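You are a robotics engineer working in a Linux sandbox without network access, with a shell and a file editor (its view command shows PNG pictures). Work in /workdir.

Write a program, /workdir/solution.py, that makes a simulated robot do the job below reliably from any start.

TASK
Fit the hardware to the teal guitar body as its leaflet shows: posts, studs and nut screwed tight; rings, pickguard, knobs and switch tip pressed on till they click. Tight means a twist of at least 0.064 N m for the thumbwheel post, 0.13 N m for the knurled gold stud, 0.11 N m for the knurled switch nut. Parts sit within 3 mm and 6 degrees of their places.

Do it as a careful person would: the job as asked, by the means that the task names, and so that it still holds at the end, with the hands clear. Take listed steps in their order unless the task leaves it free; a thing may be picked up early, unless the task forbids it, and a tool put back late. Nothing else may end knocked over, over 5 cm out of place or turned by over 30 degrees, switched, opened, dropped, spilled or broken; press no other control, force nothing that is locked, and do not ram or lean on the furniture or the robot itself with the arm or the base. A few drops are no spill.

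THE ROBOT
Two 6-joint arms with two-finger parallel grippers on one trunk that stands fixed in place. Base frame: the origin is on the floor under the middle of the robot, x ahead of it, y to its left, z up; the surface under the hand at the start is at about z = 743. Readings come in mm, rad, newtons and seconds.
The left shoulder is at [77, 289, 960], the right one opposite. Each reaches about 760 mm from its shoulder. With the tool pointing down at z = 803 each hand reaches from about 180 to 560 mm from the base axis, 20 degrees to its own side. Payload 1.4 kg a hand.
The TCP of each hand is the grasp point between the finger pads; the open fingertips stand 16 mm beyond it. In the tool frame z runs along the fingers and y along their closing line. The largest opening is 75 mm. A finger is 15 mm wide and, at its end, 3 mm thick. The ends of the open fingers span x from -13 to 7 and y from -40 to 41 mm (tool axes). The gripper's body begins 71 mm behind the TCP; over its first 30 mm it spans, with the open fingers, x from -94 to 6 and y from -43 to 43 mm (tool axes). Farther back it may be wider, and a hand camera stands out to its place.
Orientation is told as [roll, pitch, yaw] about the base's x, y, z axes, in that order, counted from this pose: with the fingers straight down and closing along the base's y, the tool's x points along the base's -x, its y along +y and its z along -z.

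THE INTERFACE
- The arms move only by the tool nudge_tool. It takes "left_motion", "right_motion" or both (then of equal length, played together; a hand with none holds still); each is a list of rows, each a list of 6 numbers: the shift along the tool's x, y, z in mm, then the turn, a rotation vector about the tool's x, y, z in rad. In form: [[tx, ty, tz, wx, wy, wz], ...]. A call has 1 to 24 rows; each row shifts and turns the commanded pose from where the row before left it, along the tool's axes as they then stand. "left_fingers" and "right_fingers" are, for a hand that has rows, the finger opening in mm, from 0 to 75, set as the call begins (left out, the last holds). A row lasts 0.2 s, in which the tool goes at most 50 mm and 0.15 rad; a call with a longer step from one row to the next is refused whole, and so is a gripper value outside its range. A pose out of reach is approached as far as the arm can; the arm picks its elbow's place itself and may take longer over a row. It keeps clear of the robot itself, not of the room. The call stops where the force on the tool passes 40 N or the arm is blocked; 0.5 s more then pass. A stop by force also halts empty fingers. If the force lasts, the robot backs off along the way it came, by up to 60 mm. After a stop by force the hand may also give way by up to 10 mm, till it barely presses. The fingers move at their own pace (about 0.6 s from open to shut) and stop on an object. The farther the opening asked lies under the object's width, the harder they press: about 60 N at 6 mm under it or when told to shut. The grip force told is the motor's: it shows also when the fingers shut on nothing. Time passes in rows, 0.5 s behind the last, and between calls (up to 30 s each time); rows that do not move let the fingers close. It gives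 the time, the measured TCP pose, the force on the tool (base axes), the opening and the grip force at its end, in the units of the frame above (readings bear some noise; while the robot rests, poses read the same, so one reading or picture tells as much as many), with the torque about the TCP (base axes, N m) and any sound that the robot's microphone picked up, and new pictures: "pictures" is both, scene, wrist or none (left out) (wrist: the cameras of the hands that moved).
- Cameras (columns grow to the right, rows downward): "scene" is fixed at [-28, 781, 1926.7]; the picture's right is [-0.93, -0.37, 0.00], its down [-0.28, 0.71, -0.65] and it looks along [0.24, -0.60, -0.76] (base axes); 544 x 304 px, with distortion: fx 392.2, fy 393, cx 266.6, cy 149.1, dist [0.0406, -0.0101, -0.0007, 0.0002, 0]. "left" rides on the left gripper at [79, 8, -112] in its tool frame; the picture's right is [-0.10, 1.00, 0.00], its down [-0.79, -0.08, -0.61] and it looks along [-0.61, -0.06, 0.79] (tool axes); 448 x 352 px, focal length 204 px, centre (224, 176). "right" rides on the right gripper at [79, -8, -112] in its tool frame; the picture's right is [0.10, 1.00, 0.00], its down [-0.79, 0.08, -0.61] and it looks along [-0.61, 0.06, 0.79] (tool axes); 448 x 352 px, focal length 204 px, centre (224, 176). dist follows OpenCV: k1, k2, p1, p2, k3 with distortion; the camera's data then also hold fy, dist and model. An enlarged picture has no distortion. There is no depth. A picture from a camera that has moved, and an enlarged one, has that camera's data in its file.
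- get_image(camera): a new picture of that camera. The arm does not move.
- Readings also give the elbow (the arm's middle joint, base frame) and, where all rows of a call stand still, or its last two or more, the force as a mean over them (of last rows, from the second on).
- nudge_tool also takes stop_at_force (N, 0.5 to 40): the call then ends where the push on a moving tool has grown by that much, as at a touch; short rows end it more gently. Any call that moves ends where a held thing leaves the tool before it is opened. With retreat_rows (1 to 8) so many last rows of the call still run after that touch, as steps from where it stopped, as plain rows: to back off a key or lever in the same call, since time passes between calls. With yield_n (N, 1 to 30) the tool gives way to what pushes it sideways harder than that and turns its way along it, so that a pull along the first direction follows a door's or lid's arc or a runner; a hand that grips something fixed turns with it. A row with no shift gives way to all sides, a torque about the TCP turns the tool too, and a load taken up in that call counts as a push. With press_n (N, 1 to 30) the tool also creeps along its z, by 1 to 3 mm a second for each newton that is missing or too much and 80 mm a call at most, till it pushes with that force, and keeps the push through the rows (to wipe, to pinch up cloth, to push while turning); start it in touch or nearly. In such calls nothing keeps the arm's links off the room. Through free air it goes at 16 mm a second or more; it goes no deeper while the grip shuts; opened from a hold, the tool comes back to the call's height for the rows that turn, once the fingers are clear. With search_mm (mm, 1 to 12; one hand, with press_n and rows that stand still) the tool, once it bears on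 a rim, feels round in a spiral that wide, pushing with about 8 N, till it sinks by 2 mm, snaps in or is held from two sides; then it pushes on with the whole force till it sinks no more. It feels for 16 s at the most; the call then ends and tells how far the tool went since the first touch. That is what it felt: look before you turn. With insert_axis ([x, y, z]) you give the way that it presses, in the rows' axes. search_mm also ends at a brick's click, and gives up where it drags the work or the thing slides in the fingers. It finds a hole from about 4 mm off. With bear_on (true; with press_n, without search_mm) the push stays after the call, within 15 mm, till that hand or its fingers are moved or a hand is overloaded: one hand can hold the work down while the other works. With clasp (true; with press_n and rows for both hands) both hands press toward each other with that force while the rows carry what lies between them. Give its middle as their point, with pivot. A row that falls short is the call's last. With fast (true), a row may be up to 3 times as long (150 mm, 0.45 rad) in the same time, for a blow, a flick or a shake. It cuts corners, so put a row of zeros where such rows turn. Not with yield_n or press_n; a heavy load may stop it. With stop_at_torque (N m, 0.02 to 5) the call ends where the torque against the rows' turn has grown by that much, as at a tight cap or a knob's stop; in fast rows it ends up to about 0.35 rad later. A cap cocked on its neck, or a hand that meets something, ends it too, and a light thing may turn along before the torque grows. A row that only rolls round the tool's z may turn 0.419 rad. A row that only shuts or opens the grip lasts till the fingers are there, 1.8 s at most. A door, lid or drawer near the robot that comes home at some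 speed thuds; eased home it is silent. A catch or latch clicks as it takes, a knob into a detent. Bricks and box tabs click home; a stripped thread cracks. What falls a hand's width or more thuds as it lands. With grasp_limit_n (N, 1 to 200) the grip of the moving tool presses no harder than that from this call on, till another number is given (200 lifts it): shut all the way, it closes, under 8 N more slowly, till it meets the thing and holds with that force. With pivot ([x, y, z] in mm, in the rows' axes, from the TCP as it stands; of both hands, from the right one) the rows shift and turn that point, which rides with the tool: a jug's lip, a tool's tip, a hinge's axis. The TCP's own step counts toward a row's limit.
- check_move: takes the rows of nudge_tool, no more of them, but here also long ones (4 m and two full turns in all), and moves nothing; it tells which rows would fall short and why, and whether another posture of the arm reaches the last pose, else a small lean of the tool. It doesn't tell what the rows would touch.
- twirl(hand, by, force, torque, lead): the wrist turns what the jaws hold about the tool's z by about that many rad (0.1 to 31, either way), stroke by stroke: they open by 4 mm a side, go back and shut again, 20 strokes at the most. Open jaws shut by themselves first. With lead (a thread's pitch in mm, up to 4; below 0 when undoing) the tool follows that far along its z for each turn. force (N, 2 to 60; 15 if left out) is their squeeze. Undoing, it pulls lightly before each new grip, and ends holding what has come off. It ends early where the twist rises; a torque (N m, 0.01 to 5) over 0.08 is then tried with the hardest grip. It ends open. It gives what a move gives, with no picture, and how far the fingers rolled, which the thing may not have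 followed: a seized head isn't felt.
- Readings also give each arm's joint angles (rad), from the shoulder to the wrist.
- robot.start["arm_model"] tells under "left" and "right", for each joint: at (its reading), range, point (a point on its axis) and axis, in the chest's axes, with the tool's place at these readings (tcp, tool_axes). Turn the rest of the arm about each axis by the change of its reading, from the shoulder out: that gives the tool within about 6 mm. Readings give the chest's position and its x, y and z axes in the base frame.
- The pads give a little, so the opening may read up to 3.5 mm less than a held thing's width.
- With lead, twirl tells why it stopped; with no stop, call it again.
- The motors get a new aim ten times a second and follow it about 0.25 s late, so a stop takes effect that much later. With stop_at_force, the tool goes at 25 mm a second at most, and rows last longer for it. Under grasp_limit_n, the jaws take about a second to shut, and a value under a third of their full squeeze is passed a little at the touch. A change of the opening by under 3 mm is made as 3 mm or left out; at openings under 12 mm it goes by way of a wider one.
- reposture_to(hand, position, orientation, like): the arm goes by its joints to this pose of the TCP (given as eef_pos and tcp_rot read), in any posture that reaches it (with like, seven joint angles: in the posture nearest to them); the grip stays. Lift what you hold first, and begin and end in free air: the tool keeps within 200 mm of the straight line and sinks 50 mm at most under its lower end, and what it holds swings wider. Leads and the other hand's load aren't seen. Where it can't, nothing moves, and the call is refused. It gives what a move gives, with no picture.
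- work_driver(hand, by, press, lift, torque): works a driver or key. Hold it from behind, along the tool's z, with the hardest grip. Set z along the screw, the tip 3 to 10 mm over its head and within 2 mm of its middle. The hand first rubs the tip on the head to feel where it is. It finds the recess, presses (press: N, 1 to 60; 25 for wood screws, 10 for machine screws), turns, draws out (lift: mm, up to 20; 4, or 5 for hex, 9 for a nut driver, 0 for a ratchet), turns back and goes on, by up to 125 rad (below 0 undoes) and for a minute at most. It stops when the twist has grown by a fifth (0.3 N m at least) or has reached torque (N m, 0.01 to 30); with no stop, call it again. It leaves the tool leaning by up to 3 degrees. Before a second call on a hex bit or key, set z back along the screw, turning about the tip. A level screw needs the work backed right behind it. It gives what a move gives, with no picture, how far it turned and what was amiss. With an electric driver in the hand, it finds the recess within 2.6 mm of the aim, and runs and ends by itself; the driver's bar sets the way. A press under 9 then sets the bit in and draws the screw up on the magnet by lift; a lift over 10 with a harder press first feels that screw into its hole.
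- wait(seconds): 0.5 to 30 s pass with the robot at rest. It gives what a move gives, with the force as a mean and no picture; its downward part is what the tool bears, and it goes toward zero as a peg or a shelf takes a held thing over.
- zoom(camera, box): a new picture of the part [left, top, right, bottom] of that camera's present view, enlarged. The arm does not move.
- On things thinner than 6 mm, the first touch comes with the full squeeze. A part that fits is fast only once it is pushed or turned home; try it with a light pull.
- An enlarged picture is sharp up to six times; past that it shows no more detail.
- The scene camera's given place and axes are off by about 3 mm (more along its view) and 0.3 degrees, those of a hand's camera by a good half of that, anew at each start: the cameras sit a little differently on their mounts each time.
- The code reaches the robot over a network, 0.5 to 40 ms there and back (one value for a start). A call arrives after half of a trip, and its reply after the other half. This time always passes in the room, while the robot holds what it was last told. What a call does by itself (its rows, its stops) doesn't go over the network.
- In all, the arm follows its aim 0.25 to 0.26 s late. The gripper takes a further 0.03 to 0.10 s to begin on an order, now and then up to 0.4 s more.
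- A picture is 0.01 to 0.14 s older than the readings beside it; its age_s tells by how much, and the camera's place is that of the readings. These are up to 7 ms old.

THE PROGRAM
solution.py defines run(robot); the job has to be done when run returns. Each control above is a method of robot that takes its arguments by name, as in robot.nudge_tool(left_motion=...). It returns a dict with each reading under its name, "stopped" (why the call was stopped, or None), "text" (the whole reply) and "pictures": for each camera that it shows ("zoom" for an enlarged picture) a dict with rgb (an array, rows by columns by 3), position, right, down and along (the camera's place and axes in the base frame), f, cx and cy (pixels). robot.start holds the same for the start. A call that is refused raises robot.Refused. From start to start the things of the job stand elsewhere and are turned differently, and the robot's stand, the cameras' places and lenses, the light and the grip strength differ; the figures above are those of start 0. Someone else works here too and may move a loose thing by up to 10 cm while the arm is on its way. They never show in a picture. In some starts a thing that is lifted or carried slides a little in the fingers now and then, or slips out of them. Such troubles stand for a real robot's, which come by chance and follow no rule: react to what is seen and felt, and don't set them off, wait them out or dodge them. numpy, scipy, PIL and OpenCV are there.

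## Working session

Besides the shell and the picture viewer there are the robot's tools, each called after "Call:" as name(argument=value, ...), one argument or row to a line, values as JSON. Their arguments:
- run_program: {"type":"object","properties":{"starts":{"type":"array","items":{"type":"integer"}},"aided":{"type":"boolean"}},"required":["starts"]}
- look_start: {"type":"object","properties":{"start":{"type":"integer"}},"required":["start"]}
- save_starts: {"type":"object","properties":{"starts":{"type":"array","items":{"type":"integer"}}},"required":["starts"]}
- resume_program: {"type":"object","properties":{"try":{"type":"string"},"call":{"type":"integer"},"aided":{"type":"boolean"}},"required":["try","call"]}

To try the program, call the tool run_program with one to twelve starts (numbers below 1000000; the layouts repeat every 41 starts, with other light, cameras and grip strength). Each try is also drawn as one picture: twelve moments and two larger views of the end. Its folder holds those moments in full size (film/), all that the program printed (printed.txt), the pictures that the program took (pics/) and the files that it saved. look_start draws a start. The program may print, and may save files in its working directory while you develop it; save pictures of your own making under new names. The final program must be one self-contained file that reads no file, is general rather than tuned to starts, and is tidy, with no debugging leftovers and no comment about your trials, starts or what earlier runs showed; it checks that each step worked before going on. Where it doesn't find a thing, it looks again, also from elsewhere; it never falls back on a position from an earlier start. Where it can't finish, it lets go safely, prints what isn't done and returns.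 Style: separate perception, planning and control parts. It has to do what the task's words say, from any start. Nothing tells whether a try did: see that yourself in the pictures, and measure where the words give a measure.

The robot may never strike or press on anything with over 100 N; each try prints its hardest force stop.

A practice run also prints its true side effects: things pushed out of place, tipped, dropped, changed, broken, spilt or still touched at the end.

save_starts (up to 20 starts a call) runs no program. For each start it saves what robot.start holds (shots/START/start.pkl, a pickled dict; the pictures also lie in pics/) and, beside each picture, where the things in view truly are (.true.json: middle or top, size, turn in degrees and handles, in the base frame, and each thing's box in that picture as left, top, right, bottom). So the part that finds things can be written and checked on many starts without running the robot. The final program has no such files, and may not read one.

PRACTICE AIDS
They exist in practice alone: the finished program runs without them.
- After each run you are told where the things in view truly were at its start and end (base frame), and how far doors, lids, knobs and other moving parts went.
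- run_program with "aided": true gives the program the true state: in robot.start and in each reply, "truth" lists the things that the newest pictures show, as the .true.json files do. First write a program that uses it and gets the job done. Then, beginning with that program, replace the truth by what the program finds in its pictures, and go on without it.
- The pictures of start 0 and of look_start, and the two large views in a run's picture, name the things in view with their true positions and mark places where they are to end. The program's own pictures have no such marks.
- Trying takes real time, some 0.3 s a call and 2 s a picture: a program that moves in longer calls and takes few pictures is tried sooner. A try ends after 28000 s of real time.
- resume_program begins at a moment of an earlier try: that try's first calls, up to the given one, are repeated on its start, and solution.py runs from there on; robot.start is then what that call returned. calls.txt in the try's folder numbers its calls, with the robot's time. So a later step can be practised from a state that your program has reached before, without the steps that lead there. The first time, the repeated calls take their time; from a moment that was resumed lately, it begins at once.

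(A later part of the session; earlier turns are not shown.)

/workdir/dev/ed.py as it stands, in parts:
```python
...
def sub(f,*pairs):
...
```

```bash
cd /workdir/dev; cat d119.py; cat m.sh; python d119.py 19 | tail -30 | cut -c1-420 | head -c 9000
```

```text
import glob,re,sys
for f in sorted(glob.glob('/workdir/runs/03[3-9]_start*/notes.txt')+glob.glob('/workdir/runs/04*_start*/notes.txt')):
    s=open(f).read();k=s.find('===== %s '%sys.argv[1])
    if k<0: continue
    s=s[k+6:];s=s[:s.find('=====')] if '=====' in s else s;o=[]
    for l in s.splitlines():
        m=re.search(r' at \[([^\]]*)\]',l)
        if m: o.append('%.0f'%float(m.group(1).split()[2]))
        elif 'MISSED' in l: o[-1]+='m'
        elif 'pressed' in l: o.append('P'+l.split('pressed')[1].split()[0]+'*'*('snap' in l))
        elif 'TROUBLE' in l: o.append('T')
    print(f.split('/')[3].replace('_start',':'),' '.join(o))
#!/bin/bash
# m.sh run include-regex [from] [to] [width]
cat /workdir/runs/$1/notes.txt | awk -v a=${3:-0} -v b=${4:-99999} '{n=substr($1,2)+0; if(substr($1,1,1)=="[")m=n; if(m>=a&&m<=b)print}' | grep -E "$2" | sed -E 's/ +/ /g; s/\[ /[/g; s/([0-9]\.[0-9])[0-9]/\1/g; s/\.0\b//g' | cut -c1-${5:-150}
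035:10 22 14 13 10m 9m 9m 16 14 10m 9m 9m 17 15 10m 8m 8 8 P4 6 P16* -1 -0
035:11 25 14 16 9m 9m 9m 18 15 9m 10m 10m 14 14 9m 10m 10m 17 15 9m 10m 10m 15 9m 10m 10m T 23 15 10m 9m 8m 16 14 10m 8m 8 7 P4 6 P16* -2 1
035:12 18 13 15 9m 8 8 P4 5 P16* -2 1
035:13 22 16 16 9m 9m 9m 17 14 9m 9m 9m 18 14 9m 10m 9m 19 13 9m 10m 10m 19 15 10m 10m 9m T 25 14 14 10m 9m 8m 15 14 9m 9m 9m 17 12 16 14 9m 8 7 P4 6 P16* -2 1
035:15 24 16 13 9m 9m 9m 16 16 10m 10m 10m 17 16 10m 10m 10m 19 16 9m 10m 10m 19 15 9m 8m 8 7 P4 6 P16* -2 1
035:16 25 14 14 8 8 P4 6 P16* -2 1
035:17 20 17 16 10m 10m 10m 17 15 9m 9m 8m 17 13 9m 8m 9m 17 16 9m 9m 8 8 P4 5 P16* -3 1
035:18 22 15 14 14 9m 9m 8 6 P4 6 P16* -2 1
035:19 21 17 16 9m 9m 9m 17 15 9m 9m 9m 18 15 9m 8 7 P4 7 P16* -2 1
035:2 23 16 14 9m 9m 9m 15 10m 8m 8 8 P4 7 P7 5 P16* -1 1
036:10 T 25 15 15 14 8 7 P4 5 P16* -2 1
036:8 T 23 13 16 10m 9m 9m 16 14 15 9m 11m 9m 18 13 9m 9m 9m 17 16 9m 9m 9m 16 15 8 8 P4 7 P16* -1 0
037:20 26 15 9m 10m 9m 19 15 9m 9m 8 8 P4 6 P16* -2 0
037:21 20 15 14 9m 8m 7 7 P4 5 P16* -3 0
037:24 20 14 14 15 9m 9m 10m 16 15 9m 10m 10m 15 16 10m 10m 9m 15 9m 9m 9m 16 15 10m 10m 10m T 22 16 14 10m 10m 10m 16 15 15 9m 8m 8m 16 15 13 14 8 8 P4 7 P16* -1 0
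037:25 24 15 14 9m 12m 10m 17 13 9m 8 6 P4 5 P16* -1 1
037:26 21 14 14 15 10m 10m 9m 14 14 10m 9m 8 8 P4 7 P7 5 P16* -1 1
037:27 22 16 14 9m 9m 9m 16 14 9m 8m 8 8 P4 6 P16* -2 1
037:28 24 16 14 10m 10m 9m 15 14 10m 10m 10m 17 14 10m 9m 9m 17 15 10m 9m 9m 16 15 16 10m 10m 9m T 25 14 14 15 9m 8 7 P4 6 P16* -2 1
039:29 25 15 11m 12m 10m 16 14 11m 13m 13m 14 16 14 11m 12m 10m 18 14 11m 12m 10m 16 11m 11m 10m T 24 16 15 11m 12m 10m 18 14 11m 11m 9m 16 13 13 15 10m 12m 9m 16 15 13m 11m 10m 15 13 11m 11m 10m T
039:30 24 13 14 11m 11m 10m 15 14 11m 12m 11m 16 14 11m 13m 9m 15 15 15 11m 13m 10m 14 15 11m 13m 11m T T 23 13 13 16 14 11m 12m 10m 15 15 11m 12m 9m 16 14 10m 11m 9m 16 14 14 11m 13m 10m 18 13 11m 12m 10m T 23 14 15 11m 12m 10m 17 14 17 15 11m 12m 10m 17 14 11m 13m 10m 17 15 11m 12m 9m 17 13 16 11m 12m 8m T 28 15 11m 12m 10m 17 14 11m 12m 10m 15 16 11m 12m 10m 17 14 11m 12m 10m 15 15 11m 12m 10m T 24 15 15 11m 11m 9
039:42 21 15 15 10m 11m 9m 16 15 10m 10m 9m 15 15 15 10m 10m 9m 17 15 10m 10m 9m 17 14 12 14 10m 10m 9m T 22 14 11m 11m 10m 15 15 10m 11m 9m 13 16 12 15 10m 11m 9m 17 14 10m 10m 9m 15 15 10m 10m 9m T 25 15 15 15 11m 11m 10m 14 15 10m 10m 9m 16 14 10m 10m 9m 17 15 10m 10m 9m 16 15 10m 11m 9m T 24 14 14 11m 11m 9m 15 15 10m 11m 9m 16 12 14 14 10m 11m 9m 17 17 14 13m 12m 9m 16 13 10m 11m 9m T 21 15 14 10m 10m 9m 15 12 1
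039:43 20 15 15 10m 11m 9m 17 13 14 10m 11m 9m 16 14 10m 11m 10m 17 14 10m 11m 10m 15 14 10m 11m 9m T 24 15 14 10m 11m 10m 15 14 10m 10m 9m 16 15 14 10m 10m 9m 15 14 10m 11m 10m 16 14 15 14 10m 11m 9m T 24 14 14 15 10m 11m 10m 17 14 14 15 10m 11m 10m 16 13 11m 11m 10m 17 15 11m 11m 10m 14 14 10m 11m 10m T 24 13 14 11m 11m 9m 16 13 11m 11m 10m 17 15 10m 10m 9m 16 14 10m 11m 9m 17 15 10m 11m 9m T 23 15 15 10m 10m 9m 16
039:44 21 17 13m 13m 11m 16 15 12m 12m 10m 18 18 16 11m 13m 12m 20 15 12m 19m 13m 19 14 16 17 12m 14m 11m T 24 14 16 11m 14m 11m 19 15 11m 12m 11m 19 14 11m 12m 11m 15 14 16 14 12m 12m 11m 18 16 11m 12m 10m T 23 15 15 13m 12m 10m 14 14 15 12m 12m 9m 17 15 11m 13m 9m 17 16 15 11m 12m 10m 16 14 11m 11m 10m T 20 17 15 11m 13m 11m 15 15 11m 12m 11m 19 16 11m 13m 9m 18 16 13m 13m 9m 18 14 11m 12m 10m T 24 13 16 11m 12m 10
039:48 19 16 15 11m 12m 10m 15 15 13m 13m 13m 19 14 14 14 11m 12m 10m 18 14 11m 11m 10m 16 15 11m 12m 10m T 23 15 15 11m 13m 10m 16 16 15 11m 12m 10m 14 14 11m 11m 9m 15 14 11m 12m 10m 14 14 11m 12m 10m T 22 15 16 14 11m
039:55 23 16 13 14 17 11m 12m 10m 17 15 11m 12m 10m 16 11m 11m 10m 17 14 13m 12m 10m 19 13 16 15 11m 11m 11m T 25 14 19 15 10m 12m 10m 16 15 11m 12m 10m 19 15 11m 11m 10m 19 14 11m 11m 9m 19 12 15 11m 11m 10m T 24 15 13 11m 11m 10m 17 15 14 11m 12m 10m 18 15 13 11m 12m 11m 18 12 15 11m 13m 10m 18 14 15 15 10m 11m 9m T 26 12 16 11m 11m 9m 18 14 11m 11m 9m 17 15 11m 11m 10m 18 15 11m 12m 10m 16 14 10m 11m 9m T 26 12 14
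039:58 24 14 15 10m 11m 10m 16 15 15 10m 11m 9m 16 14 10m 11m 9m 15 13 10m 11m 9m 15 13 11m 11m 9m T 20 14 14 13m 14m 13m 16 15 15 11m 12m 10m 18 15 11m 12m 10m 17 14 11m 11m 10m 16 16 11m 11m 10m T 22 15 15 11m 12m 11m 17 15 11m 11m 10m 17 13 11m 12m 10m 17 14 15 16 11m 11m 9m 14 16 10m 11m 9m T 23 13 14 11m 11m 10m 15 14 13m 11m 10m 17 16 16 11m 11m 10m 17 15 15 11m 12m 10m 20 15 11m 11m 10m T 24 13 15 11m 11m 10m 
039:60 19 14 16 11m 11m 9m 16 14 14 10m 10m 9m 16 13 11m 11m 9m 17 14 15 10m 11m 9m 16 13 15 10m 11m 9m T 23 15 11m 11m 10m 18 15 11m 11m 10m 16 10m 11m 10m 16 16 15 10m 11m 9m 17 13 10m 11m 10m T 25 15 15 10m 11m 9m 16 15 11m 11m 10m 16 14 11m 11m 10m 17 14 15 11m 12m 10m 20 13 11m 12m 12m T 22 17 14 11m 11m 10m 16 14 15 10m 11m 10m 17 14 10m 11m 10m 16 14 10m 11m 10m 15 10m 11m 9m T 24 15 14 10m 11m 10m 17 14 15 10
039:63 24 15 15 13m 13m 13m 17 15 15 10m 12m 10m 16 11m 11m 10m 18 15 14 14 10m 11m 10m 18 15 11m 11m 9m T 24 13 13 15 11m 11m 10m 18 14 11m 11m 10m 18 13 11m 11m 10m 17 15 11m 11m 10m 19 15 11m 11m 10m T 28 12 14 11m 11m 9m 17 13 10m 11m 9m 18 14 10m 10m 9m 18 14 10m 11m 9m 18 13 14 10m 11m 9m T 25 15 14 11m 11m 10m 15 13 11m 11m 9m 18 16 11m 11m 10m 18 16 15 14 11m 11m 10m 15 13 14 11m 11m 10m T 21 14 15 11m 12m 10
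039:64 22 17 15 14 15 11m 11m 10m 16 14 10m 11m 10m 19 14 11m 11m 10m 16 15 11m 11m 10m 18 16 14 10m 11m 10m T 23 12 13 16 11m 12m 10m 18 13 15 11m 12m 10m 18 15 14 11m 12m 10m 15 14 11m 11m 10m 18 15 15 10m 11m 10m T 24 15 15 10m 11m 9m 16 14 14 11m 11m 10m 16 15 11m 11m 10m 16 13 10m 11m 10m 19 15 10m 11m 10m T 23 15 13 12m 13m 12m 18 14 14m 13m 11m 16 15 14m 13m 11m 18 14 14m 12m 11m 16 15 15 14m 14m 14m T 21 15 1
```

```bash
cd /workdir/dev; cat steps.py | head -c 7000; cat head.txt; cat full.txt; cat d122.py
```

```text
from spy import *
def steps(F,I):
    for i in I:
        kind,seat=STEPS[i];say('=====',i,kind.name)
        try: F.do_step(kind,seat)
        except Trouble as e: say('FAILED',e)
        except SystemError: raise
        except Exception:
            import traceback;say('CRASH',''.join(l for l in traceback.format_exc().splitlines(1) if not l.startswith('    ')));F.free_hands()
        checkpoint(F,'done %d'%i)
def begin(robot):
    F=Fitter(robot);F.surveyor.calibrate();F.surveyor.look_over();checkpoint(F,'surveyed');say('missing',[p.kind.name for p in F.bench.missing]);return F
ST=int(os.getcwd().split('start')[-1]) if 'start' in os.getcwd() else None
def twist_test(F,i,n=16):
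    kind,seat=STEPS[i];part=next(p for p in F.bench.parts if p.seat is not None and np.allclose(p.seat,seat))
    sw=best_sweep(F.robot.arms,F.bench,part,seat);arm=sw.arm;h=Hand(F.robot,arm,part);W=np.diag([0.6, 0.6, 0.8, 20, 20, 15])
    F.robot.travel(arm,sw.pose(sw.first,30),sw.opening+10)
    for rise,loose in ((15,4),(1,1),(0,1)):
        h.look(seat,loose);arm.glide(sw.pose(sw.first,rise),6,opening=sw.opening);arm.settle(sw.pose(sw.first,rise),PAD,W,5)
    arm.play([arm.aim],0)
    def tr():
        arm.picture();return min(truth(kind.name.split()[-1]),key=lambda t:length(np.array(t[0])-part.middle))
    say('TW0',tr(),arm.moment,arm.force)
    for yaw in sw.yaw-np.arange(1,n)*0.025:
        h.stroke(sw,yaw,yaw,rest=0,free=False)
        say('TW',(arm.aim-arm.motors)*1e3,np.degrees(sw.yaw),int(arm.moment[2]*1000),arm.force,tr(),arm.sounds)
    arm.grip=inverse(arm.tool)@part.pose;h.let_go();say('TWend',tr())
def with_drops(F,kinds,seed=0):
    """practice only: open the fingers once in the carry of each part"""
    rng=np.random.default_rng(ST+seed);done=set();old=Hand.bring
    def bring(s,seat):
        if s.part in done or not (kinds is None or s.kind in kinds): return old(s,seat)
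        done.add(s.part);arm=s.arm;f=arm.follow
        def follow(path,*a,**k):
            del arm.follow
            n=int(len(path)*rng.uniform(.2,.9));f(path[:n+1],rest=0);say('DROP',s.kind.name,origin(arm.tool@arm.grip))
            arm.play([arm.aim],arm.width+6);arm.play([arm.aim],0);raise Stopped('test drop')
        arm.follow=follow
        return old(s,seat)
    Hand.bring=bring
def tip_test(F,n):
    kind,seat=STEPS[19];part=F.bench.parts[19];h=F.fetch(part,seat);seat=h.bring(seat);arm=h.arm;level=12
    V=[(3.5,3,0),(3.5,6,0),(1.5,3,0),(1.5,6,0),(1,4,.2),(2.5,4,.2)]
    for i in range(n):
        arm.glide(h.over(seat,level+3.5),5);h.look(seat);h.aim(seat,level);h.lower(arm.tool[2,3]-h.over(seat,level-7)[2,3])
        z0=h.look(seat)[2,3];R,force,tw=v=V[(i+ST)%len(V)]
        if z0>8.3:
            shares=np.linspace(0,1,23)[1:];radii=R*np.interp(shares,(0,.8,1),(.2,1,.1));foot=origin(F.bench.body@seat)
            sp=[shift(apply(turn(Z*6*np.pi*s),X*r))@turn_about(foot,Z*tw*np.sin(4*np.pi*s)) for s,r in zip(shares,radii)]
            arm.follow(arm.through(sp@h.over(seat,z0-1))+give(arm.base,arm.angles,foot,force)*np.minimum(shares*5,1)[:,None],free=False)
            f=arm.force;arm.relax(3);say('TRIAL',v,z0,h.look(seat)[2,3],f,arm.clicked)
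        else: say('TRIAL direct')
        if arm.clicked: break
        arm.relax(2);h.lift(16-h.offset(seat)[2,3])
    h.insert(seat) if not arm.clicked else 0;h.let_go()
import sys; sys.path.insert(0,'/workdir/dev')
from spy import *
import traceback
def run(robot):
    robot=Spy(robot)
    try: work(robot)
    except Exception: say("".join(l for l in traceback.format_exc().splitlines(1) if not l.startswith("    ")))
    finally: robot.done()
import sys; sys.path.insert(0,'/workdir/dev')
from spy import *
import traceback
def run(robot):
    robot=Spy(robot)
    try: work(robot)
    except Exception: say("".join(l for l in traceback.format_exc().splitlines(1) if not l.startswith("    ")))
    finally: robot.done()
from steps import *
def work(robot):
    CAP[:]=3600,80
    F=begin(robot)
    steps(F,range(20))
    F.stand_clear()
import glob,re,sys,numpy as np
np.set_printoptions(precision=1,suppress=True)
for f in sorted(glob.glob('/workdir/runs/03[5-9]_start*/notes.txt')):
    s=open(f).read();k=s.rfind('plan switch tip')
    if k<0: continue
    s=s[k:];A=np.array([[float(x) for x in m.split()] for m in re.findall(r' at \[([^\]]*)\] F.*open [89]',s)])
    if not len(A): continue
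    g=lambda m:np.median(A[m,:3],0) if m.any() else ''
    print(f.split('/')[3].replace('_start',':'),re.search(r'tilt \S+ (\S+)',s).group(1),'stuck',g((A[:,2]>8.5)&(A[:,2]<10.6)),'in',g((A[:,2]>3)&(A[:,2]<7.6)),'home',g(A[:,2]<2))
```

```bash
cd /workdir; cat src/60_arm.py | head -c 30000
```

```text
# =====================================================================================================
# CONTROL 1: one arm with soft, sticky joints, and its camera
# =====================================================================================================

LAG = np.array([(-4.3, -10, -10, -7, -7.5, -7.5),        # rad by which a motor trails its aim, either way
                (4.3, 7.5, 7, 7, 7.5, 7.5)]) * 1e-3
PLAY = np.array([2.7, 1.2, 0.8, 1.0, 1.4, 0.5]) * 1e-3   # rad by which a link trails its motor
SCATTER = np.array([1.8, 4, 5, 4, 2.5, 2.5]) * 1e-3      # rad by which a joint that moves misses its mark
SHOULDER, ELBOW = np.eye(6)[1:3]
ROW_LIMITS = np.array([49, 0.148])                       # mm and rad
VIEW = np.array([448, 352])


class Stopped(Trouble):
    """The robot ended a motion early."""


def fewest_joints(jacobian, error):
    """Turns that undo an error with as few joints as will do, since each that moves adds its own scatter."""
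    options = []
    for used in (np.arange(1, 64)[:, None] >> np.arange(6)) & 1:
        part = jacobian * used
        step = np.linalg.solve(part.T @ part + 20 * np.eye(6), part.T @ error)
        options.append((16 * length(part @ step - error) ** 2 + length(part * SCATTER) ** 2, step))
    return min(options, key=lambda option: option[0])[1]


class Arm:
    def __init__(self, robot, side):
        self.robot, self.side, self.sign = robot, side, 1 if side == "left" else -1
        self.base = np.array([60.0, 300.0 * self.sign, 959.9])
        self.mount, self.f = camera_mount(self.sign), robot.start["pictures"][side]["f"]
        self.errors = np.zeros(12)
        self.motors, self.slack = None, np.zeros(6)
        self.trim = np.zeros((2, 6))    # by which the motors are found to trail more than usual
        self.sounds = []
        self.held, self.grip, self.width = None, None, 0.0    # the part in the fingers, its pose and width there
        self.absorb(robot.start)
        self.aim, self.adrift = self.motors.copy(), True
        self.usual_offset = self.offset_of(robot.start["pictures"][side])

    # ---- readings

    def absorb(self, reply):
        def read(name):
            return np.array(reply[f"{self.side}_{name}"], float)

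        q, sign = read("joint angles"), self.sign
        motors = np.array([-sign * q[0], q[1], q[3], q[4], sign * (q[5] - np.pi / 2), sign * q[6]])
        roll, pitch, yaw = read("tcp_rot")
        by_pose = backward(self.base, shift(read("eef_pos")) @ turn(Z * yaw) @ turn(Y * pitch) @ turn(X * roll) @ DOWN)
        if np.abs(by_pose - motors).max() < 0.008:
            motors = (motors + by_pose) / 2
        if self.motors is not None:
            self.slack = np.clip(self.slack - (motors - self.motors), -PLAY, PLAY)
        self.motors, self.opening, self.moment = motors, float(read("opening")), read("moment")
        self.force = read("mean force" if f"{self.side}_mean force" in reply else "contact_force")
        self.sounds += [str(value) for name, value in reply.items() if "sound" in name or "heard" in name]
        return reply

    @property
    def links(self):
        return self.motors + self.slack

    @property
    def angles(self):
        return self.links + self.errors[:6] + self.errors[6:12] * (self.links - USUAL_ANGLES)

    @property
    def tool(self):
        return forward(self.base, self.angles)

    @property
    def clicked(self):
        return any("snap" in sound or "click" in sound for sound in self.sounds)

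    @property
    def empty(self):
        return self.opening < 0.6 * self.width - 1.6

    def as_read(self, angles):
        return USUAL_ANGLES + (angles - self.errors[:6] - USUAL_ANGLES) / (1 + self.errors[6:12])

    # ---- pictures

    def finder(self, tool=None):
        """A blank picture with the whole view's geometry."""
        return Picture(np.zeros((*VIEW[::-1], 0)), self.f, VIEW / 2, (self.tool if tool is None else tool) @ self.mount)

    def offset_of(self, shot):
        return shot["position"] - origin(forward(self.base, self.motors) @ camera_mount(self.sign))

    def shoot(self, middle, zoom):
        half = VIEW / zoom / 2
        middle = np.clip(middle, half, VIEW - half)
        if zoom > 1.05:
            return self.robot.zoom(camera=self.side, box=np.r_[middle - half, middle + half].tolist())["pictures"]["zoom"]
        return self.robot.get_image(camera=self.side)["pictures"][self.side]

    def picture(self, middle=VIEW / 2, zoom=1.0):
        """Take a picture; if its camera's place shows that the arm has crept on since it was read, read it again."""
        shot = self.shoot(middle, zoom)
        if length(self.offset_of(shot) - self.usual_offset) > 0.9:
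            say('  crept', self.offset_of(shot) - self.usual_offset)  #D
            self.absorb(self.robot.wait(seconds=0.5))
            shot = self.shoot(middle, zoom)
        self.usual_offset += (self.offset_of(shot) - self.usual_offset) / 4
        return Picture(shot["rgb"], shot["f"], (shot["cx"], shot["cy"]), self.tool @ self.mount,
                       hand_solids(self.tool, self.opening))

    def picture_of(self, points, margin):
        """The closest picture that shows the points with so many mm around them."""
        finder = self.finder()
        pixels = np.clip(finder.project(points), 0, VIEW)
        extent = np.ptp(pixels, axis=0) + 2 * margin * self.f / max(np.median(finder.depth(points)), 50)
        return self.picture((pixels.min(0) + pixels.max(0)) / 2, np.clip((VIEW / extent).min(), 1, 6))

    def panorama(self, zoom=4):
        """The half of the view that the hand leaves free, pieced together from enlarged pictures."""
        tiles = [self.picture(VIEW * (column + 0.5, row + 0.5) / zoom, zoom * 0.99)
                 for row in range((zoom + 1) // 2) for column in range(zoom)]
        return pieced_together(self.picture(), tiles)

    # ---- motion

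    def synchronise(self):
        """Give the robot an absolute aim, since rows only ever move it by differences."""
        pose = forward(self.base, self.aim)
        orientation = Rotation.from_matrix((pose @ DOWN)[:3, :3]).as_euler("xyz").tolist()
        try:
            reply = self.robot.reposture_to(hand=self.side, position=origin(pose).tolist(), orientation=orientation)
        except self.robot.Refused:
            return
        self.adrift = bool(self.absorb(reply)["stopped"])

    def rows(self, aims):
        poses = forward(self.base, np.vstack([self.aim, aims]))
        steps = np.linalg.inv(poses[:-1]) @ poses[1:]
        return np.c_[steps[:, :3, 3], Rotation.from_matrix(steps[:, :3, :3]).as_rotvec()]

    def play(self, aims, opening=None, **options):
        """Send aims for the motors, a fifth of a second each."""
        aims = np.clip(aims, RANGES[:, 0] + 0.004, RANGES[:, 1] - 0.004)
        longest = ROW_LIMITS * (3 if options.get("fast") else 1)
        while (sizes := np.linalg.norm(self.rows(aims).reshape(-1, 2, 3), axis=2) / longest).max() > 1:
            aims = np.vstack([np.linspace(a, b, int(size) + 2)[1:] for a, b, size in zip([self.aim, *aims], aims, sizes.max(1))])
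        if opening is not None:
            options[f"{self.side}_fingers"] = float(np.clip(opening, 0, 75))
        for part in np.array_split(aims, -(-len(aims) // 24)):
            try:
                reply = self.absorb(self.robot.nudge_tool(**{f"{self.side}_motion": self.rows(part).tolist()}, **options))
            except self.robot.Refused as refusal:
                raise Trouble(f"the {self.side} arm refuses: {refusal}") from refusal
            self.aim = part[-1]
            failure = reply["stopped"] or next((name for name in reply if "out of reach" in name), None)
            if failure:
                self.aim, self.adrift = self.motors.copy(), True
                if not reply["stopped"]:
                    self.synchronise()
                raise Stopped(f"the {self.side} arm: {failure}")

    def lead_at(self, angles):
        """How far below or above the links the aims must lie to move them; the shoulder's share grows with its load."""
        out = length((origin(joint_frames(self.base, angles)[4]) - self.base)[:2])
        return LAG * (1 + SHOULDER * np.interp(out, (280, 420, 490), (0, 0.6, 1.1))) + np.outer([-1, 1], PLAY) + self.trim

    def learn(self, ways, wanted):
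        """Take note of how far the joints that were led down (-1) or up (1) fell short."""
        short = np.clip(wanted - self.links, LAG[0], LAG[1])
        self.trim = np.clip(self.trim + 0.25 * short * (ways == [[-1], [1]]), 0.8 * LAG[0], -0.8 * LAG[0])

    def follow(self, path, opening=None, rest=1, free=True, fingers_first=False, **options):
        """Move through true joint angles, with aims that lead by as much as friction and play take up."""
        path = self.as_read(np.asarray(path))
        limits, lead, aims = self.lead_at(path[-1]), self.aim - self.links, []
        for angles, step in zip(path, np.diff(np.vstack([self.links, path]), axis=0)):
            lead = np.clip(np.clip(lead, *limits) + step * np.ptp(limits, axis=0) / 0.001, *limits)
            aims.append(angles + lead)
        self.play([self.aim] * fingers_first + aims + aims[-1:] * rest, opening, **options)
        if free and rest:
            self.learn(np.select(lead == limits, (-1, 1), 0), path[-1])

    def step(self, turns, free=True, rows=1, **options):
        """Turn some joints a little, while the aims of the others rest in the middle of their friction."""
        limits, wanted, before = self.lead_at(self.motors), self.links + turns, self.motors
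        aim = wanted + np.select([turns < 0, turns > 0], limits, limits.mean(0) - self.slack)
        self.play(np.linspace(aim - turns, aim, rows + 1)[1:], **options)
        if free:
            self.learn(np.sign(turns), wanted + np.sign(turns) * SCATTER * (np.abs(self.motors - before) < 0.0008))

    def relax(self, rows=1, **options):
        """Bring all aims to where the joints neither push nor move, and would sooner sink than rise."""
        neutral = self.motors + self.lead_at(self.motors).mean(0) + 0.002 * (SHOULDER + ELBOW)
        self.play(np.linspace(self.aim, neutral, rows + 1)[1:], **options)

    def miss(self, pose, point):
        """The shift of a point on the tool, and the turn, that are still lacking to a pose."""
        return np.r_[apply(pose, point) - apply(self.tool, point), rotvec(pose @ inverse(self.tool))]

    def settle(self, pose, point, weights, tries):
        """Close in on a pose till the weighted miss is under 1; tell how large it is in the end."""
        trim = self.trim
        for _ in range(tries):
            error = weights @ self.miss(pose, point)
            say('   settle', _, self.miss(pose, point) * [1, 1, 1, 57, 57, 57], length(error))  #D
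            if length(error) < 1:
                break
            self.step(fewest_joints(weights @ jacobian_at(self.base, self.angles, apply(self.tool, point)), error))
        error = weights @ self.miss(pose, point)
        if error[2] < -1.5:    # held up by something, which tells nothing of the friction
            self.trim = trim
        return length(error)

    def through(self, poses):
        """The angles for a row of poses, of which all but the last may be left out if they are out of reach."""
        path = backward(self.base, np.array(poses))
        reached = leeway(self.as_read(path)) > -0.02
        if not reached[-1] or reached.mean() < 0.7:
            raise Trouble(f"a pose is out of the {self.side} arm's reach")
        return path[reached]

    def line(self, start, end, speed):
        """Angles along a straight line that is eased in and out; speed is in mm a row."""
        span = max(length(origin(end) - origin(start)), 150 * length(rotvec(end @ inverse(start))))
        return self.through([blend(start, end, share) for share in eased(span / speed)])

    def glide(self, pose, speed=12.0, **options):
        self.follow(self.line(self.tool, pose, speed), **options)

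    def push(self, pose, point, force):
        """Aim so far beyond a pose that the joints' springs press a point of the tool down with a force (N)."""
        angles = self.through([pose])[0]
        beyond = give(self.base, angles, apply(pose, point), force)
        aim = self.as_read(angles) + beyond + np.clip(beyond, *self.lead_at(angles))
        self.play(np.vstack([np.linspace(self.aim, aim, 7)[1:], aim, aim]))
```

```bash
cd /workdir/dev; grep -n "===== 19" ../runs/039_start42/notes.txt; awk '/===== 19/{f=1} f' ../runs/039_start42/notes.txt | sed -E 's/ +/ /g; s/\[ /[/g; s/([0-9]\.[0-9])[0-9]/\1/g' | grep -E " at |MISS|closed|lifted" | head -40 | cut -c1-150
```

```text
1838:[1782 2007s] ===== 19 switch tip
[1802 2046s] closed 8.9 5.7 16.5 [-0.5 -0.1 0.6]
[1803 2048s] lifted 16 14.1 [-0.7 0. -0.5]
[1823 2076s] closed 8.9 5.7 16.5 [-0.8 -2.0 1.3]
[1824 2078s] lifted 16 15.7 [-0.4 -0.6 -0.8]
[1830 2088s] at [1.0 1.2 20.8 0.0 0.3 -0.1] F [-0.6 0. 1. ] open 8.9
[1833 2089s] at [-0.4 0.2 14.5 0.0 0.0 -0.0] F [-1.9 0.5 0.5] open 8.9
[1836 2090s] at [-1.4 0.0 15.2 0.1 -0.0 -1.2] F [-0.2 0.5 -0.5] open 8.9
[1839 2092s] at [0.1 -0.2 10.4 0.0 -0.8 -1.2] F [-1.8 0.4 2. ] open 8.9
[1839 2092s] MISSED
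[1842 2097s] at [0.1 -0.2 10.7 0.0 0.1 0.0] F [2.3 -0.4 -0.2] open 8.9
[1842 2097s] MISSED
[1845 2102s] at [0.1 -0.2 9.3 0.0 -0.3 -0.1] F [2.5 -0.7 1.7] open 8.9
[1845 2102s] MISSED
[1847 2104s] lifted 6 6.6 [0.1 -0.7 -1.1]
[1850 2106s] at [-0.4 -0.3 16.1 0. 0.0 -0.0] F [2.2 0.6 -0.2] open 8.9
[1853 2106s] at [-1.1 0.1 15.2 0.2 -0.0 -1.2] F [-3.2 -0.4 0.5] open 8.9
[1856 2108s] at [0.1 -0.2 10.2 0.1 -0.8 -1.3] F [-1. -0.7 2.7] open 8.9
[1856 2108s] MISSED
[1859 2113s] at [0.0 -0.2 10.0 0.2 0.0 -0.0] F [1.2 -0.5 1.8] open 8.9
[1859 2113s] MISSED
[1862 2119s] at [0.1 -0.2 8.6 0.0 0.1 0.0] F [0.9 0.2 2.2] open 8.9
[1862 2119s] MISSED
[1864 2121s] lifted 6 5.8 [0.9 -0.1 0.1]
[1867 2122s] at [1.1 -0.1 15.3 0.0 -0.1 -0.0] F [-1.4 0. 0.4] open 8.9
[1870 2123s] at [-1.5 -0. 14.6 0.1 -0.0 -2.9] F [-1.1 -0.4 0.8] open 8.9
[1875 2125s] at [-0.8 -0.3 14.6 -0.0 0.1 -0.8] F [-0.5 0. -0.4] open 8.9
[1878 2127s] at [0.0 -0.2 9.5 0.0 -0.6 -0.9] F [-2.5 -0.2 2.6] open 8.9
[1878 2127s] MISSED
[1881 2132s] at [0.1 -0.2 9.8 -0.0 0.3 -0.0] F [2.2 -0.4 0.4] open 8.9
[1881 2132s] MISSED
[1884 2138s] at [0.0 -0.2 8.9 -0.0 0.5 0.1 ] F [2.6 0.5 3.5] open 8.9
[1884 2138s] MISSED
[1886 2140s] lifted 6 5.8 [0.5 0.3 -1.4]
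[1889 2141s] at [-0.2 -0.1 17.2 -0.0 0.5 -0.2] F [-2.9 -0.4 0.4] open 8.9
[1893 2142s] at [-0.5 -0.1 14.8 0.0 0.0 -2.5 ] F [0. 0.1 -0.2] open 8.9
[1896 2144s] at [0.1 -0.2 10.3 0.0 -0.4 -2.4] F [0.9 -0.1 1.9] open 8.9
[1896 2144s] MISSED
[1899 2149s] at [0.0 -0.2 10.3 -0. 0.4 -0.1] F [2. 0. 0.2] open 8.9
[1899 2149s] MISSED
[1902 2155s] at [0.1 -0.2 8.8 -0.0 0.6 -0.0] F [2.4 0.2 2.6] open 8.9
```

```bash
cd /workdir/runs; grep -l TRIAL */notes.txt; for f in $(grep -l TRIAL */notes.txt); do echo $f; grep -E "TRIAL|plan switch tip|pressed" $f | tail -22| sed -E 's/ +/ /g; s/\[ /[/g; s/([0-9]\.[0-9])[0-9]+/\1/g' | cut -c1-110; done | head -c 7000
```

```text
038_start11/notes.txt
038_start20/notes.txt
038_start24/notes.txt
038_start11/notes.txt
[372 364s] TRIAL (1.5, 6, 0) 9.8 4.6 [-0.5 -1. 3.6] False
[387 376s] TRIAL (1, 4, 0.2) 9.6 5.2 [2.4 -0.3 1. ] False
[404 390s] TRIAL (2.5, 4, 0.2) 9.4 6.5 [1.6 0.4 2.8] False
[424 404s] TRIAL (3.5, 3, 0) 8.9 5.6 [1.6 -0.3 0.3] False
[437 411s] TRIAL direct
[454 425s] TRIAL (1.5, 3, 0) 9.7 7.2 [1.1 -1.3 2.9] False
[472 438s] TRIAL (1.5, 6, 0) 8.9 4.5 [0.4 -0.7 4.3] False
[488 451s] TRIAL (1, 4, 0.2) 8.6 5.0 [1.9 -0.5 1.9] False
[503 463s] TRIAL (2.5, 4, 0.2) 8.6 4.9 [3.3 -0.3 2.2] False
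[520 477s] TRIAL (3.5, 3, 0) 9.5 7.2 [2.3 -1.4 1. ] False
[535 488s] TRIAL (3.5, 6, 0) 8.8 4.6 [4. -0.7 5. ] False
[552 502s] TRIAL (1.5, 3, 0) 9.5 6.9 [-1.3 -0.3 2. ] False
[569 515s] TRIAL (1.5, 6, 0) 10.1 4.9 [0.6 -1.5 5.2] False
[585 528s] TRIAL (1, 4, 0.2) 10.1 5.2 [2.4 0.5 1.5] False
[599 536s] TRIAL direct
[617 545s] TRIAL direct
[632 557s] TRIAL (3.5, 6, 0) 8.4 4.5 [1.6 -0.7 1.5] False
[647 569s] TRIAL (1.5, 3, 0) 9.5 7.0 [0.5 0.4 2.8] False
[674 589s] TRIAL (1.5, 6, 0) 9.9 4.9 [0.7 -0.9 4.4] False
[689 601s] TRIAL (1, 4, 0.2) 8.5 5.1 [3.4 -0.6 3.1] False
[705 611s] pressed 4 [-1.0 0.4 4.6] [] [-1.3 -0.9 5.8 -0.1 0.4 0.1]
[709 615s] pressed 16 [1.6 0.0 16.3] ['snap'] [-1.6 -1.7 -2.5 -0.6 0.5 0.1]
038_start20/notes.txt
[364 361s] TRIAL (3.5, 3, 0) 8.8 8.8 [2.4 -0.1 4. ] False
[376 372s] TRIAL (3.5, 6, 0) 8.8 8.9 [1.6 -0.9 5.8] False
[400 390s] TRIAL (1.5, 3, 0) 8.9 8.5 [-3.1 -0.1 0.2] False
[418 405s] TRIAL (1.5, 6, 0) 9.0 8.9 [0.9 -1. 5. ] False
[437 420s] TRIAL (1, 4, 0.2) 8.8 9.0 [-3. -0.1 5.4] False
[449 432s] TRIAL (2.5, 4, 0.2) 8.9 4.3 [-2.2 -1.1 4.2] False
[480 453s] TRIAL (3.5, 3, 0) 8.8 6.7 [2.8 -1.4 2.4] False
[495 465s] TRIAL (3.5, 6, 0) 9.1 9.8 [1. -1.2 4.7] False
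[517 482s] TRIAL (1.5, 3, 0) 9.1 9.1 [0.3 -1.2 2.9] False
[541 499s] TRIAL (1.5, 6, 0) 9.2 9.2 [1.6 -0.7 3.9] False
[557 512s] TRIAL (1, 4, 0.2) 8.9 4.1 [-2. 0.9 3.2] False
[572 524s] TRIAL (2.5, 4, 0.2) 9.2 6.0 [-2.3 -1.7 4. ] False
[591 540s] TRIAL (3.5, 3, 0) 9.2 9.2 [0.5 0.3 0.8] False
[606 552s] TRIAL (3.5, 6, 0) 9.1 9.1 [2.7 -0.8 5.2] False
[633 571s] TRIAL (1.5, 3, 0) 9.2 9.1 [-0.3 0.2 1. ] False
[665 593s] TRIAL (1.5, 6, 0) 9.2 9.2 [1.6 -0.9 5. ] False
[685 608s] TRIAL (1, 4, 0.2) 9.2 9.2 [-4.2 0. 4.5] False
[705 624s] TRIAL (2.5, 4, 0.2) 9.1 9.1 [-3.3 -1.3 4.3] False
[745 651s] TRIAL (3.5, 3, 0) 9.1 9.1 [3. -0.9 0.6] False
[762 665s] TRIAL (3.5, 6, 0) 9.1 9.1 [-0.7 -0.3 5.3] False
[817 715s] pressed 4 [0.3 -0.9 5.6] [] [-1.4 1.1 4.4 0.2 0.2 -0.2]
[821 719s] pressed 16 [0.7 -0.5 16.4] ['snap'] [-1.7 2.3 -4.0 0.9 0.3 -0.2]
038_start24/notes.txt
[344 316s] TRIAL (1, 4, 0.2) 9.0 5.7 [2.7 -0.6 2.7] False
[360 329s] TRIAL (2.5, 4, 0.2) 8.3 5.4 [2.5 -1.4 4. ] False
[377 342s] TRIAL (3.5, 3, 0) 9.3 6.1 [2.3 -2. 0.5] False
[403 361s] TRIAL (3.5, 6, 0) 10.1 5.7 [0.9 -2. 2.2] False
[419 373s] TRIAL (1.5, 3, 0) 8.5 6.4 [0.4 -0.9 2.3] False
[437 387s] TRIAL (1.5, 6, 0) 8.5 4.7 [1.4 -0.5 5.3] False
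[457 403s] TRIAL (1, 4, 0.2) 8.6 6.0 [2.1 -1.4 2.9] False
[475 416s] TRIAL (2.5, 4, 0.2) 10.1 7.2 [2.6 -1.2 2.8] False
[492 429s] TRIAL (3.5, 3, 0) 9.3 7.4 [3.4 -0.7 2.3] False
[508 441s] TRIAL (3.5, 6, 0) 8.7 5.1 [2.2 -1.8 3.6] False
[523 453s] TRIAL (1.5, 3, 0) 8.8 5.9 [-0.2 -1.8 1.2] False
[539 466s] TRIAL (1.5, 6, 0) 9.1 5.2 [0.9 -1. 5.5] False
[554 478s] TRIAL (1, 4, 0.2) 9.8 6.9 [1.6 0. 3.8] False
[577 494s] TRIAL (2.5, 4, 0.2) 8.5 5.5 [2.2 0. 3. ] False
[591 502s] TRIAL direct
[607 514s] TRIAL (3.5, 6, 0) 8.5 5.3 [2. -1.6 4. ] False
[625 528s] TRIAL (1.5, 3, 0) 8.3 5.5 [3.1 -1.1 1.7] False
[643 542s] TRIAL (1.5, 6, 0) 8.7 4.9 [2.7 0.6 6.7] False
[662 557s] TRIAL (1, 4, 0.2) 8.7 5.5 [1.6 -0.8 3.6] False
[682 572s] TRIAL (2.5, 4, 0.2) 10.0 5.7 [1.2 -0.2 2.6] False
[751 623s] pressed 4 [0.9 -0.0 6.8] [] [1.2 0.6 5.4 -0.0 -0.1 -0.2]
[755 627s] pressed 16 [-0.3 -0.3 15.8] ['snap'] [1.8 1.4 -2.8 0.1 -0.2 -0.0]
```

```bash
cd /workdir; cat src/45_closeup.py
```

```text
# =====================================================================================================
# PERCEPTION 5: close looks with a hand's camera
# =====================================================================================================

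def find_again(bench, part, picture, reach):
    """The best fit of a part that may be reach (mm) from where it is thought to be."""
    kind, far, screens = part.kind, reach > 6, bench.around(part, part.middle)
    guesses = variations(kind, part.pose, (0.06,) * far)
    find = locate(kind, guesses, picture, Palette(picture), reach, (4, 0.05) if far else (1.5, 0.03), screens)
    if find.merit < 0.7 and not far:
        unmoved = locate(kind, guesses, picture, Palette(picture), 0, (1.5, 0.03), screens)
        find = max(find, unmoved, key=lambda each: each.merit)
    return best_attitude(find, picture, bench.level_at(find.middle), screens) if far and not part.fast else find


def adopt(part, find, least):
    """Give a part the pose of a find: spun as it was where that cannot be seen, and upright unless it clearly leans."""
    kind, pose = part.kind, find.pose
    say('  part', 'sup', find.support, 'hue', find.hue, 'merit', find.merit, 'moved', find.middle - part.middle, 'lean', lean(find.pose), 'z', find.pose[2, 3])  #D
    if max(find.merit, 0.78 * find.form * (lean(pose) < 2.5 or find.hue > 0.3)) < least:
        raise Lost(f"the {kind.name} is not where it was")
    if lean(pose) * kind.shape.radius < 1.0:
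        pose = turn_about(find.middle, swing(pose[:3, 2], Z)) @ pose
    spin = heading(inverse(pose) @ part.pose)
    part.pose = pose @ turn(Z * (spin - wrap(spin, 2 * np.pi / kind.folds) if kind.folds else spin))


def sight_part(arm, bench, part, reach, least):
    picture = arm.picture_of(part.corners, reach + 8)
    find = find_again(bench, part, picture, reach)
    keep('part', picture, kind=part.kind.name, pose=find.pose, guess=part.pose, tool=arm.tool, reach=reach)  #D
    adopt(part, find, least)


def sight_grip(arm, loose=0.5, screens=()):
    """Measure how the held part sits in the fingers, where it may have slid or turned; return the picture."""
    kind = arm.held.kind
    if arm.empty:
        raise Lost(f"the {kind.name} has slipped out of the fingers")
    picture, tool = arm.picture_of(apply(arm.tool @ arm.grip, kind.shape.corners), 7), arm.tool
    axes = np.kron(np.eye(2), tool[:3, :3])
    prior = axes @ np.diag((loose * np.array([1, 0.6, 1, 0.015, 0.05, 0.015])) ** -2) @ axes.T
    per_mm = picture.f / 145
    reaches = [round(reach * per_mm) for reach in (3, 1.6, 0.9) if reach < 2 * loose] + [4, 3]
    sighting = fit(kind.shape, tool @ arm.grip, [picture], screens, prior, reaches)
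    if sighting.support < 0.75:
        pairs = [pair for pair in product(np.arange(-4, 5) * 0.12, repeat=2) if 0 in pair or sighting.support < 0.5]
        guesses = [tool @ turn_about(PAD, Y * droop) @ turn_about(PAD, arm.grip[:3, 2] * spin) @ arm.grip for droop, spin in pairs]
        slid = locate(kind, guesses, picture, Palette(picture), 9, prior * (loose / 4) ** 2, screens, 3)
        slid = fit(kind.shape, slid.pose, [picture], screens, prior, reaches)
        say('  slid?', sighting.support, slid.support)  #D
        if slid.support > sighting.support + 0.08:
            sighting = slid
    say('  grip', 'sup', sighting.support, 'change', six(inverse(arm.grip) @ inverse(tool) @ sighting.pose), 'y', apply(inverse(tool) @ sighting.pose, kind.shape.middle))  #D
    keep('grip', picture, kind=kind.name, pose=sighting.pose, guess=tool @ arm.grip, tool=tool)  #D
    if sighting.support < 0.25:
        raise Trouble(f"it is not clear how the {kind.name} sits in the fingers")
    arm.grip, arm.held.pose = inverse(tool) @ sighting.pose, sighting.pose
    return picture


def sight_body(arm, bench, place, loose, close=(), screens=()):
    """Measure the body's pose round a place on it."""
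    picture = arm.picture_of(apply(bench.body, [place]), 75)
    guess = bench.body
    if loose > 2:
        guess = EdgeField(picture, 150 / picture.f).slide(bench.guitar, guess, screens, 3 * loose)[1]
    level = turn_about(apply(guess, place), swing(guess[:3, 2], Z)) @ guess
    sighting = fit(bench.guitar, guess, [picture], screens, (loose, (0.006, 0.006, 0.02)), (9, 5, 3), level, place)
    if close:
        sighting = fit(bench.guitar, sighting.pose, [picture, *close], screens, (loose, (0.006, 0.006, 0.02)), (3,), level, place)
    say('  body', 'sup', sighting.support, 'moved', apply(sighting.pose, place) - apply(bench.body, place), np.degrees(rotvec(sighting.pose @ inverse(level))))  #D
    keep('body', picture, pose=sighting.pose, guess=guess, tool=arm.tool)  #D
    if sighting.support < 0.35:
        raise Trouble("the body is not where it was")
    bench.move_body(sighting.pose)


def sight_seated(arm, bench, part, seat, loose):
    """Look at a part that was let go in its seat; it is on the seat's axis unless the picture clearly tells otherwise."""
    kind = part.kind
    picture = arm.picture_of(part.corners, 5 * loose + 8)
    sight_body(arm, bench, origin(seat), loose, [picture], part.solids)
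    home = bench.body @ seat
    highest = np.clip((inverse(home) @ part.pose)[2, 3], kind.rest, kind.entries[0] - 3) + 4
    guesses = [home @ shift(Z * height) for height in np.arange(0, highest, 1.5)]
    find = locate(kind, guesses, picture, Palette(picture), 0, ((0.5, 0.5, 1.5), 0.02), bench.around(part, part.middle), 2)
    say('  seated', find.support, six(inverse(bench.body @ seat) @ find.pose))  #D
    if find.support < 0.6 and not part.fast:
        astray = find_again(bench, part, picture, 5 * loose)
        find = astray if astray.support > find.support + 0.2 else find
    keep('seated', picture, kind=kind.name, pose=find.pose, guess=part.pose, tool=arm.tool, home=bench.body @ seat)  #D
    adopt(part, find, 0.3 if part.fast else 0.4)
```

```bash
cd /workdir; rm -rf src_bak_ctx11; cp -r src src_bak_ctx11; cd dev; cat ed.py; python - <<'E'
from ed import sub
sub('20','''    hooks: the places by which it is drawn along.
''','''    hooks: the places by which it is drawn along. friction: the push (N) that it takes to slide it to its rest.
''','pinches=(), lying=(), hooks=((0, 0),)):','pinches=(), lying=(), hooks=((0, 0),), friction=0.0):',
'self.entries, self.rest, self.clicks, self.torque = entries, rest, clicks, torque','self.entries, self.rest, self.clicks, self.torque, self.friction = entries, rest, clicks, torque, friction',
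'4.0, [12.0], 4.5, clicks=True, lying=[90])','4.0, [13.0], 8.0, clicks=True, lying=[90], friction=3.5)')
sub('80','self.rub(seat, level, 2.5 * (rubs - 1))','self.rub(seat, level, self.kind.friction + 2.5 * (rubs - 1))')
E
./m.sh 039_start29 "=====|TROUBLE|plan|drag|FAILED|look_for|found" | awk '/===== 9/{f=1} /===== 12/{f=0} f' | head -60 | cut -c1-200
```

```text
import glob
def sub(f,*pairs):
    p=glob.glob(f'/workdir/src/{f}*')[0] if '/' not in f else f;s=open(p).read()
    for a,b in zip(pairs[::2],pairs[1::2]):
        if isinstance(a,tuple):
            i=s.index(a[0]);j=s.index(a[1],i+1) if a[1] else len(s);s=s[:i]+b+s[j:]
        else:
            assert s.count(a)==1,(s.count(a),a);s=s.replace(a,b)
    open(p,'w').write(s)
[1205 1360s] ===== 9 pickup ring
[1205 1360s] plan pickup ring n 1 total 0.9 pick 0 put 0.8 right w 46.1 tilt 0.1 0 side 0 -0 lean 0 0 from [524.6 -437.5 740.5] to 0 [467.3 -111.3 784
[1208 1365s] plan pickup ring n 1 total 0.9 pick 0 put 0.8 right w 46.1 tilt 0 0 side -0 -0 lean 0 0 from [523.4 -436.3 740.9] to 0 [467.3 -111.3 784.
[1262 1411s] ===== 10 pickup ring
[1262 1411s] plan pickup ring n 1 total 1.7 pick 1 put 0.7 right w 46.1 tilt -0 0 side -0 0 lean 0 0 from [435.8 -564.7 741.2] to 0 [469.4 -165.9 784.
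[1266 1417s] plan pickup ring n 1 total 1.9 pick 1 put 0.9 right w 46.1 tilt -0 -0 side -0 0 lean 0 0 from [433.2 -563.7 742] to 0 [469.4 -165.9 784.8
[1320 1456s] ===== 11 pickup ring
[1320 1456s] drag pickup ring 2.5 [-45.2 8.3 0. ] tilt 0.9 side 0.5 [14.3 24.6 5.6]
[1325 1465s] drag pickup ring 3.7 [-16.5 20 0. ] tilt 0.9 side 0.5 [1 22 4.8 ]
[1345 1484s] drag pickup ring 2.1 [-22.6 12.7 0. ] tilt 0.8 side 0.7 [7.5 23.6 2.9 ]
[1349 1494s] drag pickup ring 2.2 [-29.9 34.9 0. ] tilt 0.7 side 0.7 [1.6 19 2.1 ]
[1369 1512s] drag pickup ring 1.9 [-23 12 0. ] tilt 0.7 side 0.6 [7.8 23.7 2.8]
[1373 1521s] drag pickup ring 3.3 [-17.5 19.2 0. ] tilt 0.7 side 0.6 [1.9 19 2]
[1392 1538s] drag pickup ring 3.3 [-17.7 19 0. ] tilt 0.7 side 0.6 [2.4 16.1 2.8]
[1396 1546s] drag pickup ring 3.5 [-17.7 19 0. ] tilt 0.7 side 0.6 [2.6 13.1 2]
[1416 1562s] drag pickup ring 3.6 [-17.7 18.9 0. ] tilt 0.7 side 0.6 [5.2 10.4 2.8]
[1420 1572s] drag pickup ring 3.6 [-17.8 18.9 0. ] tilt 0.7 side 0.6 [5.1 10.4 2]
[1440 1590s] drag pickup ring 4.3 [-17.8 18.9 0. ] tilt 0.7 side 0.6 [8.5 14.4 2.8 ]
[1444 1598s] drag pickup ring 4.6 [-17.8 18.9 0. ] tilt 0.7 side 0.6 [11.3 5.8 2]
[1463 1614s] drag pickup ring 4.9 [-64.1 -15.4 0. ] tilt 0.6 side 0.6 [0 39.9 9]
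[1467 1623s] TROUBLE the pickup ring is not where it was [('fit_part', 117), ('set_in', 92), ('fetch', 175), ('draw_nearer', 187), ('draw_nearer', 140
[1484 1638s] drag pickup ring 4.9 [-64.1 -15.3 0. ] tilt 0.6 side 0.6 [0 39.9 9]
[1488 1648s] TROUBLE the pickup ring is not where it was [('fit_part', 117), ('set_in', 92), ('fetch', 175), ('draw_nearer', 187), ('draw_nearer', 140
[1505 1663s] drag pickup ring 4.9 [-64.1 -15.3 0. ] tilt 0.6 side 0.6 [0 39.9 9.1]
[1509 1674s] drag pickup ring 4.9 [-64.1 -15.4 0. ] tilt 0.6 side 0.6 [0. 40. 8]
[1513 1680s] TROUBLE the pickup ring is not where it was [('fit_part', 117), ('set_in', 92), ('fetch', 175), ('draw_nearer', 187), ('draw_nearer', 144
[1541 1702s] drag pickup ring 4.9 [-64.2 -15.3 0. ] tilt 0.6 side 0.6 [0 39.9 9.1]
[1546 1715s] TROUBLE the pickup ring is not where it was [('fit_part', 117), ('set_in', 92), ('fetch', 175), ('draw_nearer', 187), ('draw_nearer', 140
[1574 1737s] drag pickup ring 4.9 [-64.2 -15.3 0. ] tilt 0.6 side 0.6 [0 39.9 9.1]
[1579 1752s] drag pickup ring 7.9 [-64.1 -15.4 0. ] tilt 0.6 side 0.6 [0. 40. 8]
[1583 1758s] TROUBLE the pickup ring is not where it was [('fit_part', 117), ('set_in', 92), ('fetch', 175), ('draw_nearer', 187), ('draw_nearer', 144
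[1705 1843s] drag pickup ring 4.9 [-64.1 -15.3 0. ] tilt 0.6 side 0.6 [0. 39.9 9.4]
[1710 1882s] TROUBLE the pickup ring is not where it was [('fit_part', 117), ('set_in', 92), ('fetch', 175), ('draw_nearer', 187), ('draw_nearer', 140
[1832 1970s] drag pickup ring 3.9 [-64.2 -15.3 0. ] tilt 0.6 side 0.6 [0 39.9 9.5]
[1836 2007s] drag pickup ring 4 [-64.1 -15.4 0. ] tilt 0.6 side 0.6 [0. 40. 8]
[1840 2012s] TROUBLE the pickup ring is not where it was [('fit_part', 117), ('set_in', 92), ('fetch', 175), ('draw_nearer', 187), ('draw_nearer', 144
[1962 2098s] plan pickup ring n 151 total inf pick inf put inf left w 46.1 tilt -3.1 3.1 side -0.8 0 lean 1 0 from [278.2 -507.1 734.3] to 0 [470.9 -2
[1962 2098s] plan pickup ring n 120 total 25.5 pick 3.1 put 4.5 right w 10 tilt 0 -0.5 side 0 0 lean 1 0.4 from [278.2 -507.1 734.3] to 15 [346.2 -507
[1965 2131s] TROUBLE the pickup ring is not where it was [('fit_part', 117), ('set_in', 92), ('fetch', 173), ('approach', 198), ('approach', 56), ('si
[2087 2217s] plan pickup ring n 157 total inf pick inf put inf left w 46.1 tilt -3.1 3.1 side -0.8 0 lean 1 0 from [260.6 285.1 732.2] to 0 [471.7 -22
[2087 2217s] plan pickup ring n 120 total 25.5 pick 3.1 put 4.5 left w 10 tilt -0 -0.5 side 0 0 lean 1 0.4 from [260.6 285.1 732.2] to 3 [365.7 203.7 
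[2092 2254s] TROUBLE the pickup ring is not where it was [('fit_part', 117), ('set_in', 92), ('fetch', 173), ('approach', 198), ('approach', 56), ('si
[2215 2338s] plan pickup ring n 151 total 14.7 pick 5.5 put 4.2 right w 10 tilt 0.5 -0.5 side 0 0 lean 1.1 0 from [278.6 -564.4 732.6] to 33 [380. -49
[2218 2372s] TROUBLE the pickup ring is not where it was [('fit_part', 117), ('set_in', 92), ('fetch', 173), ('approach', 198), ('approach', 56), ('si
[2340 2461s] FAILED a pickup ring could not be fitted
```

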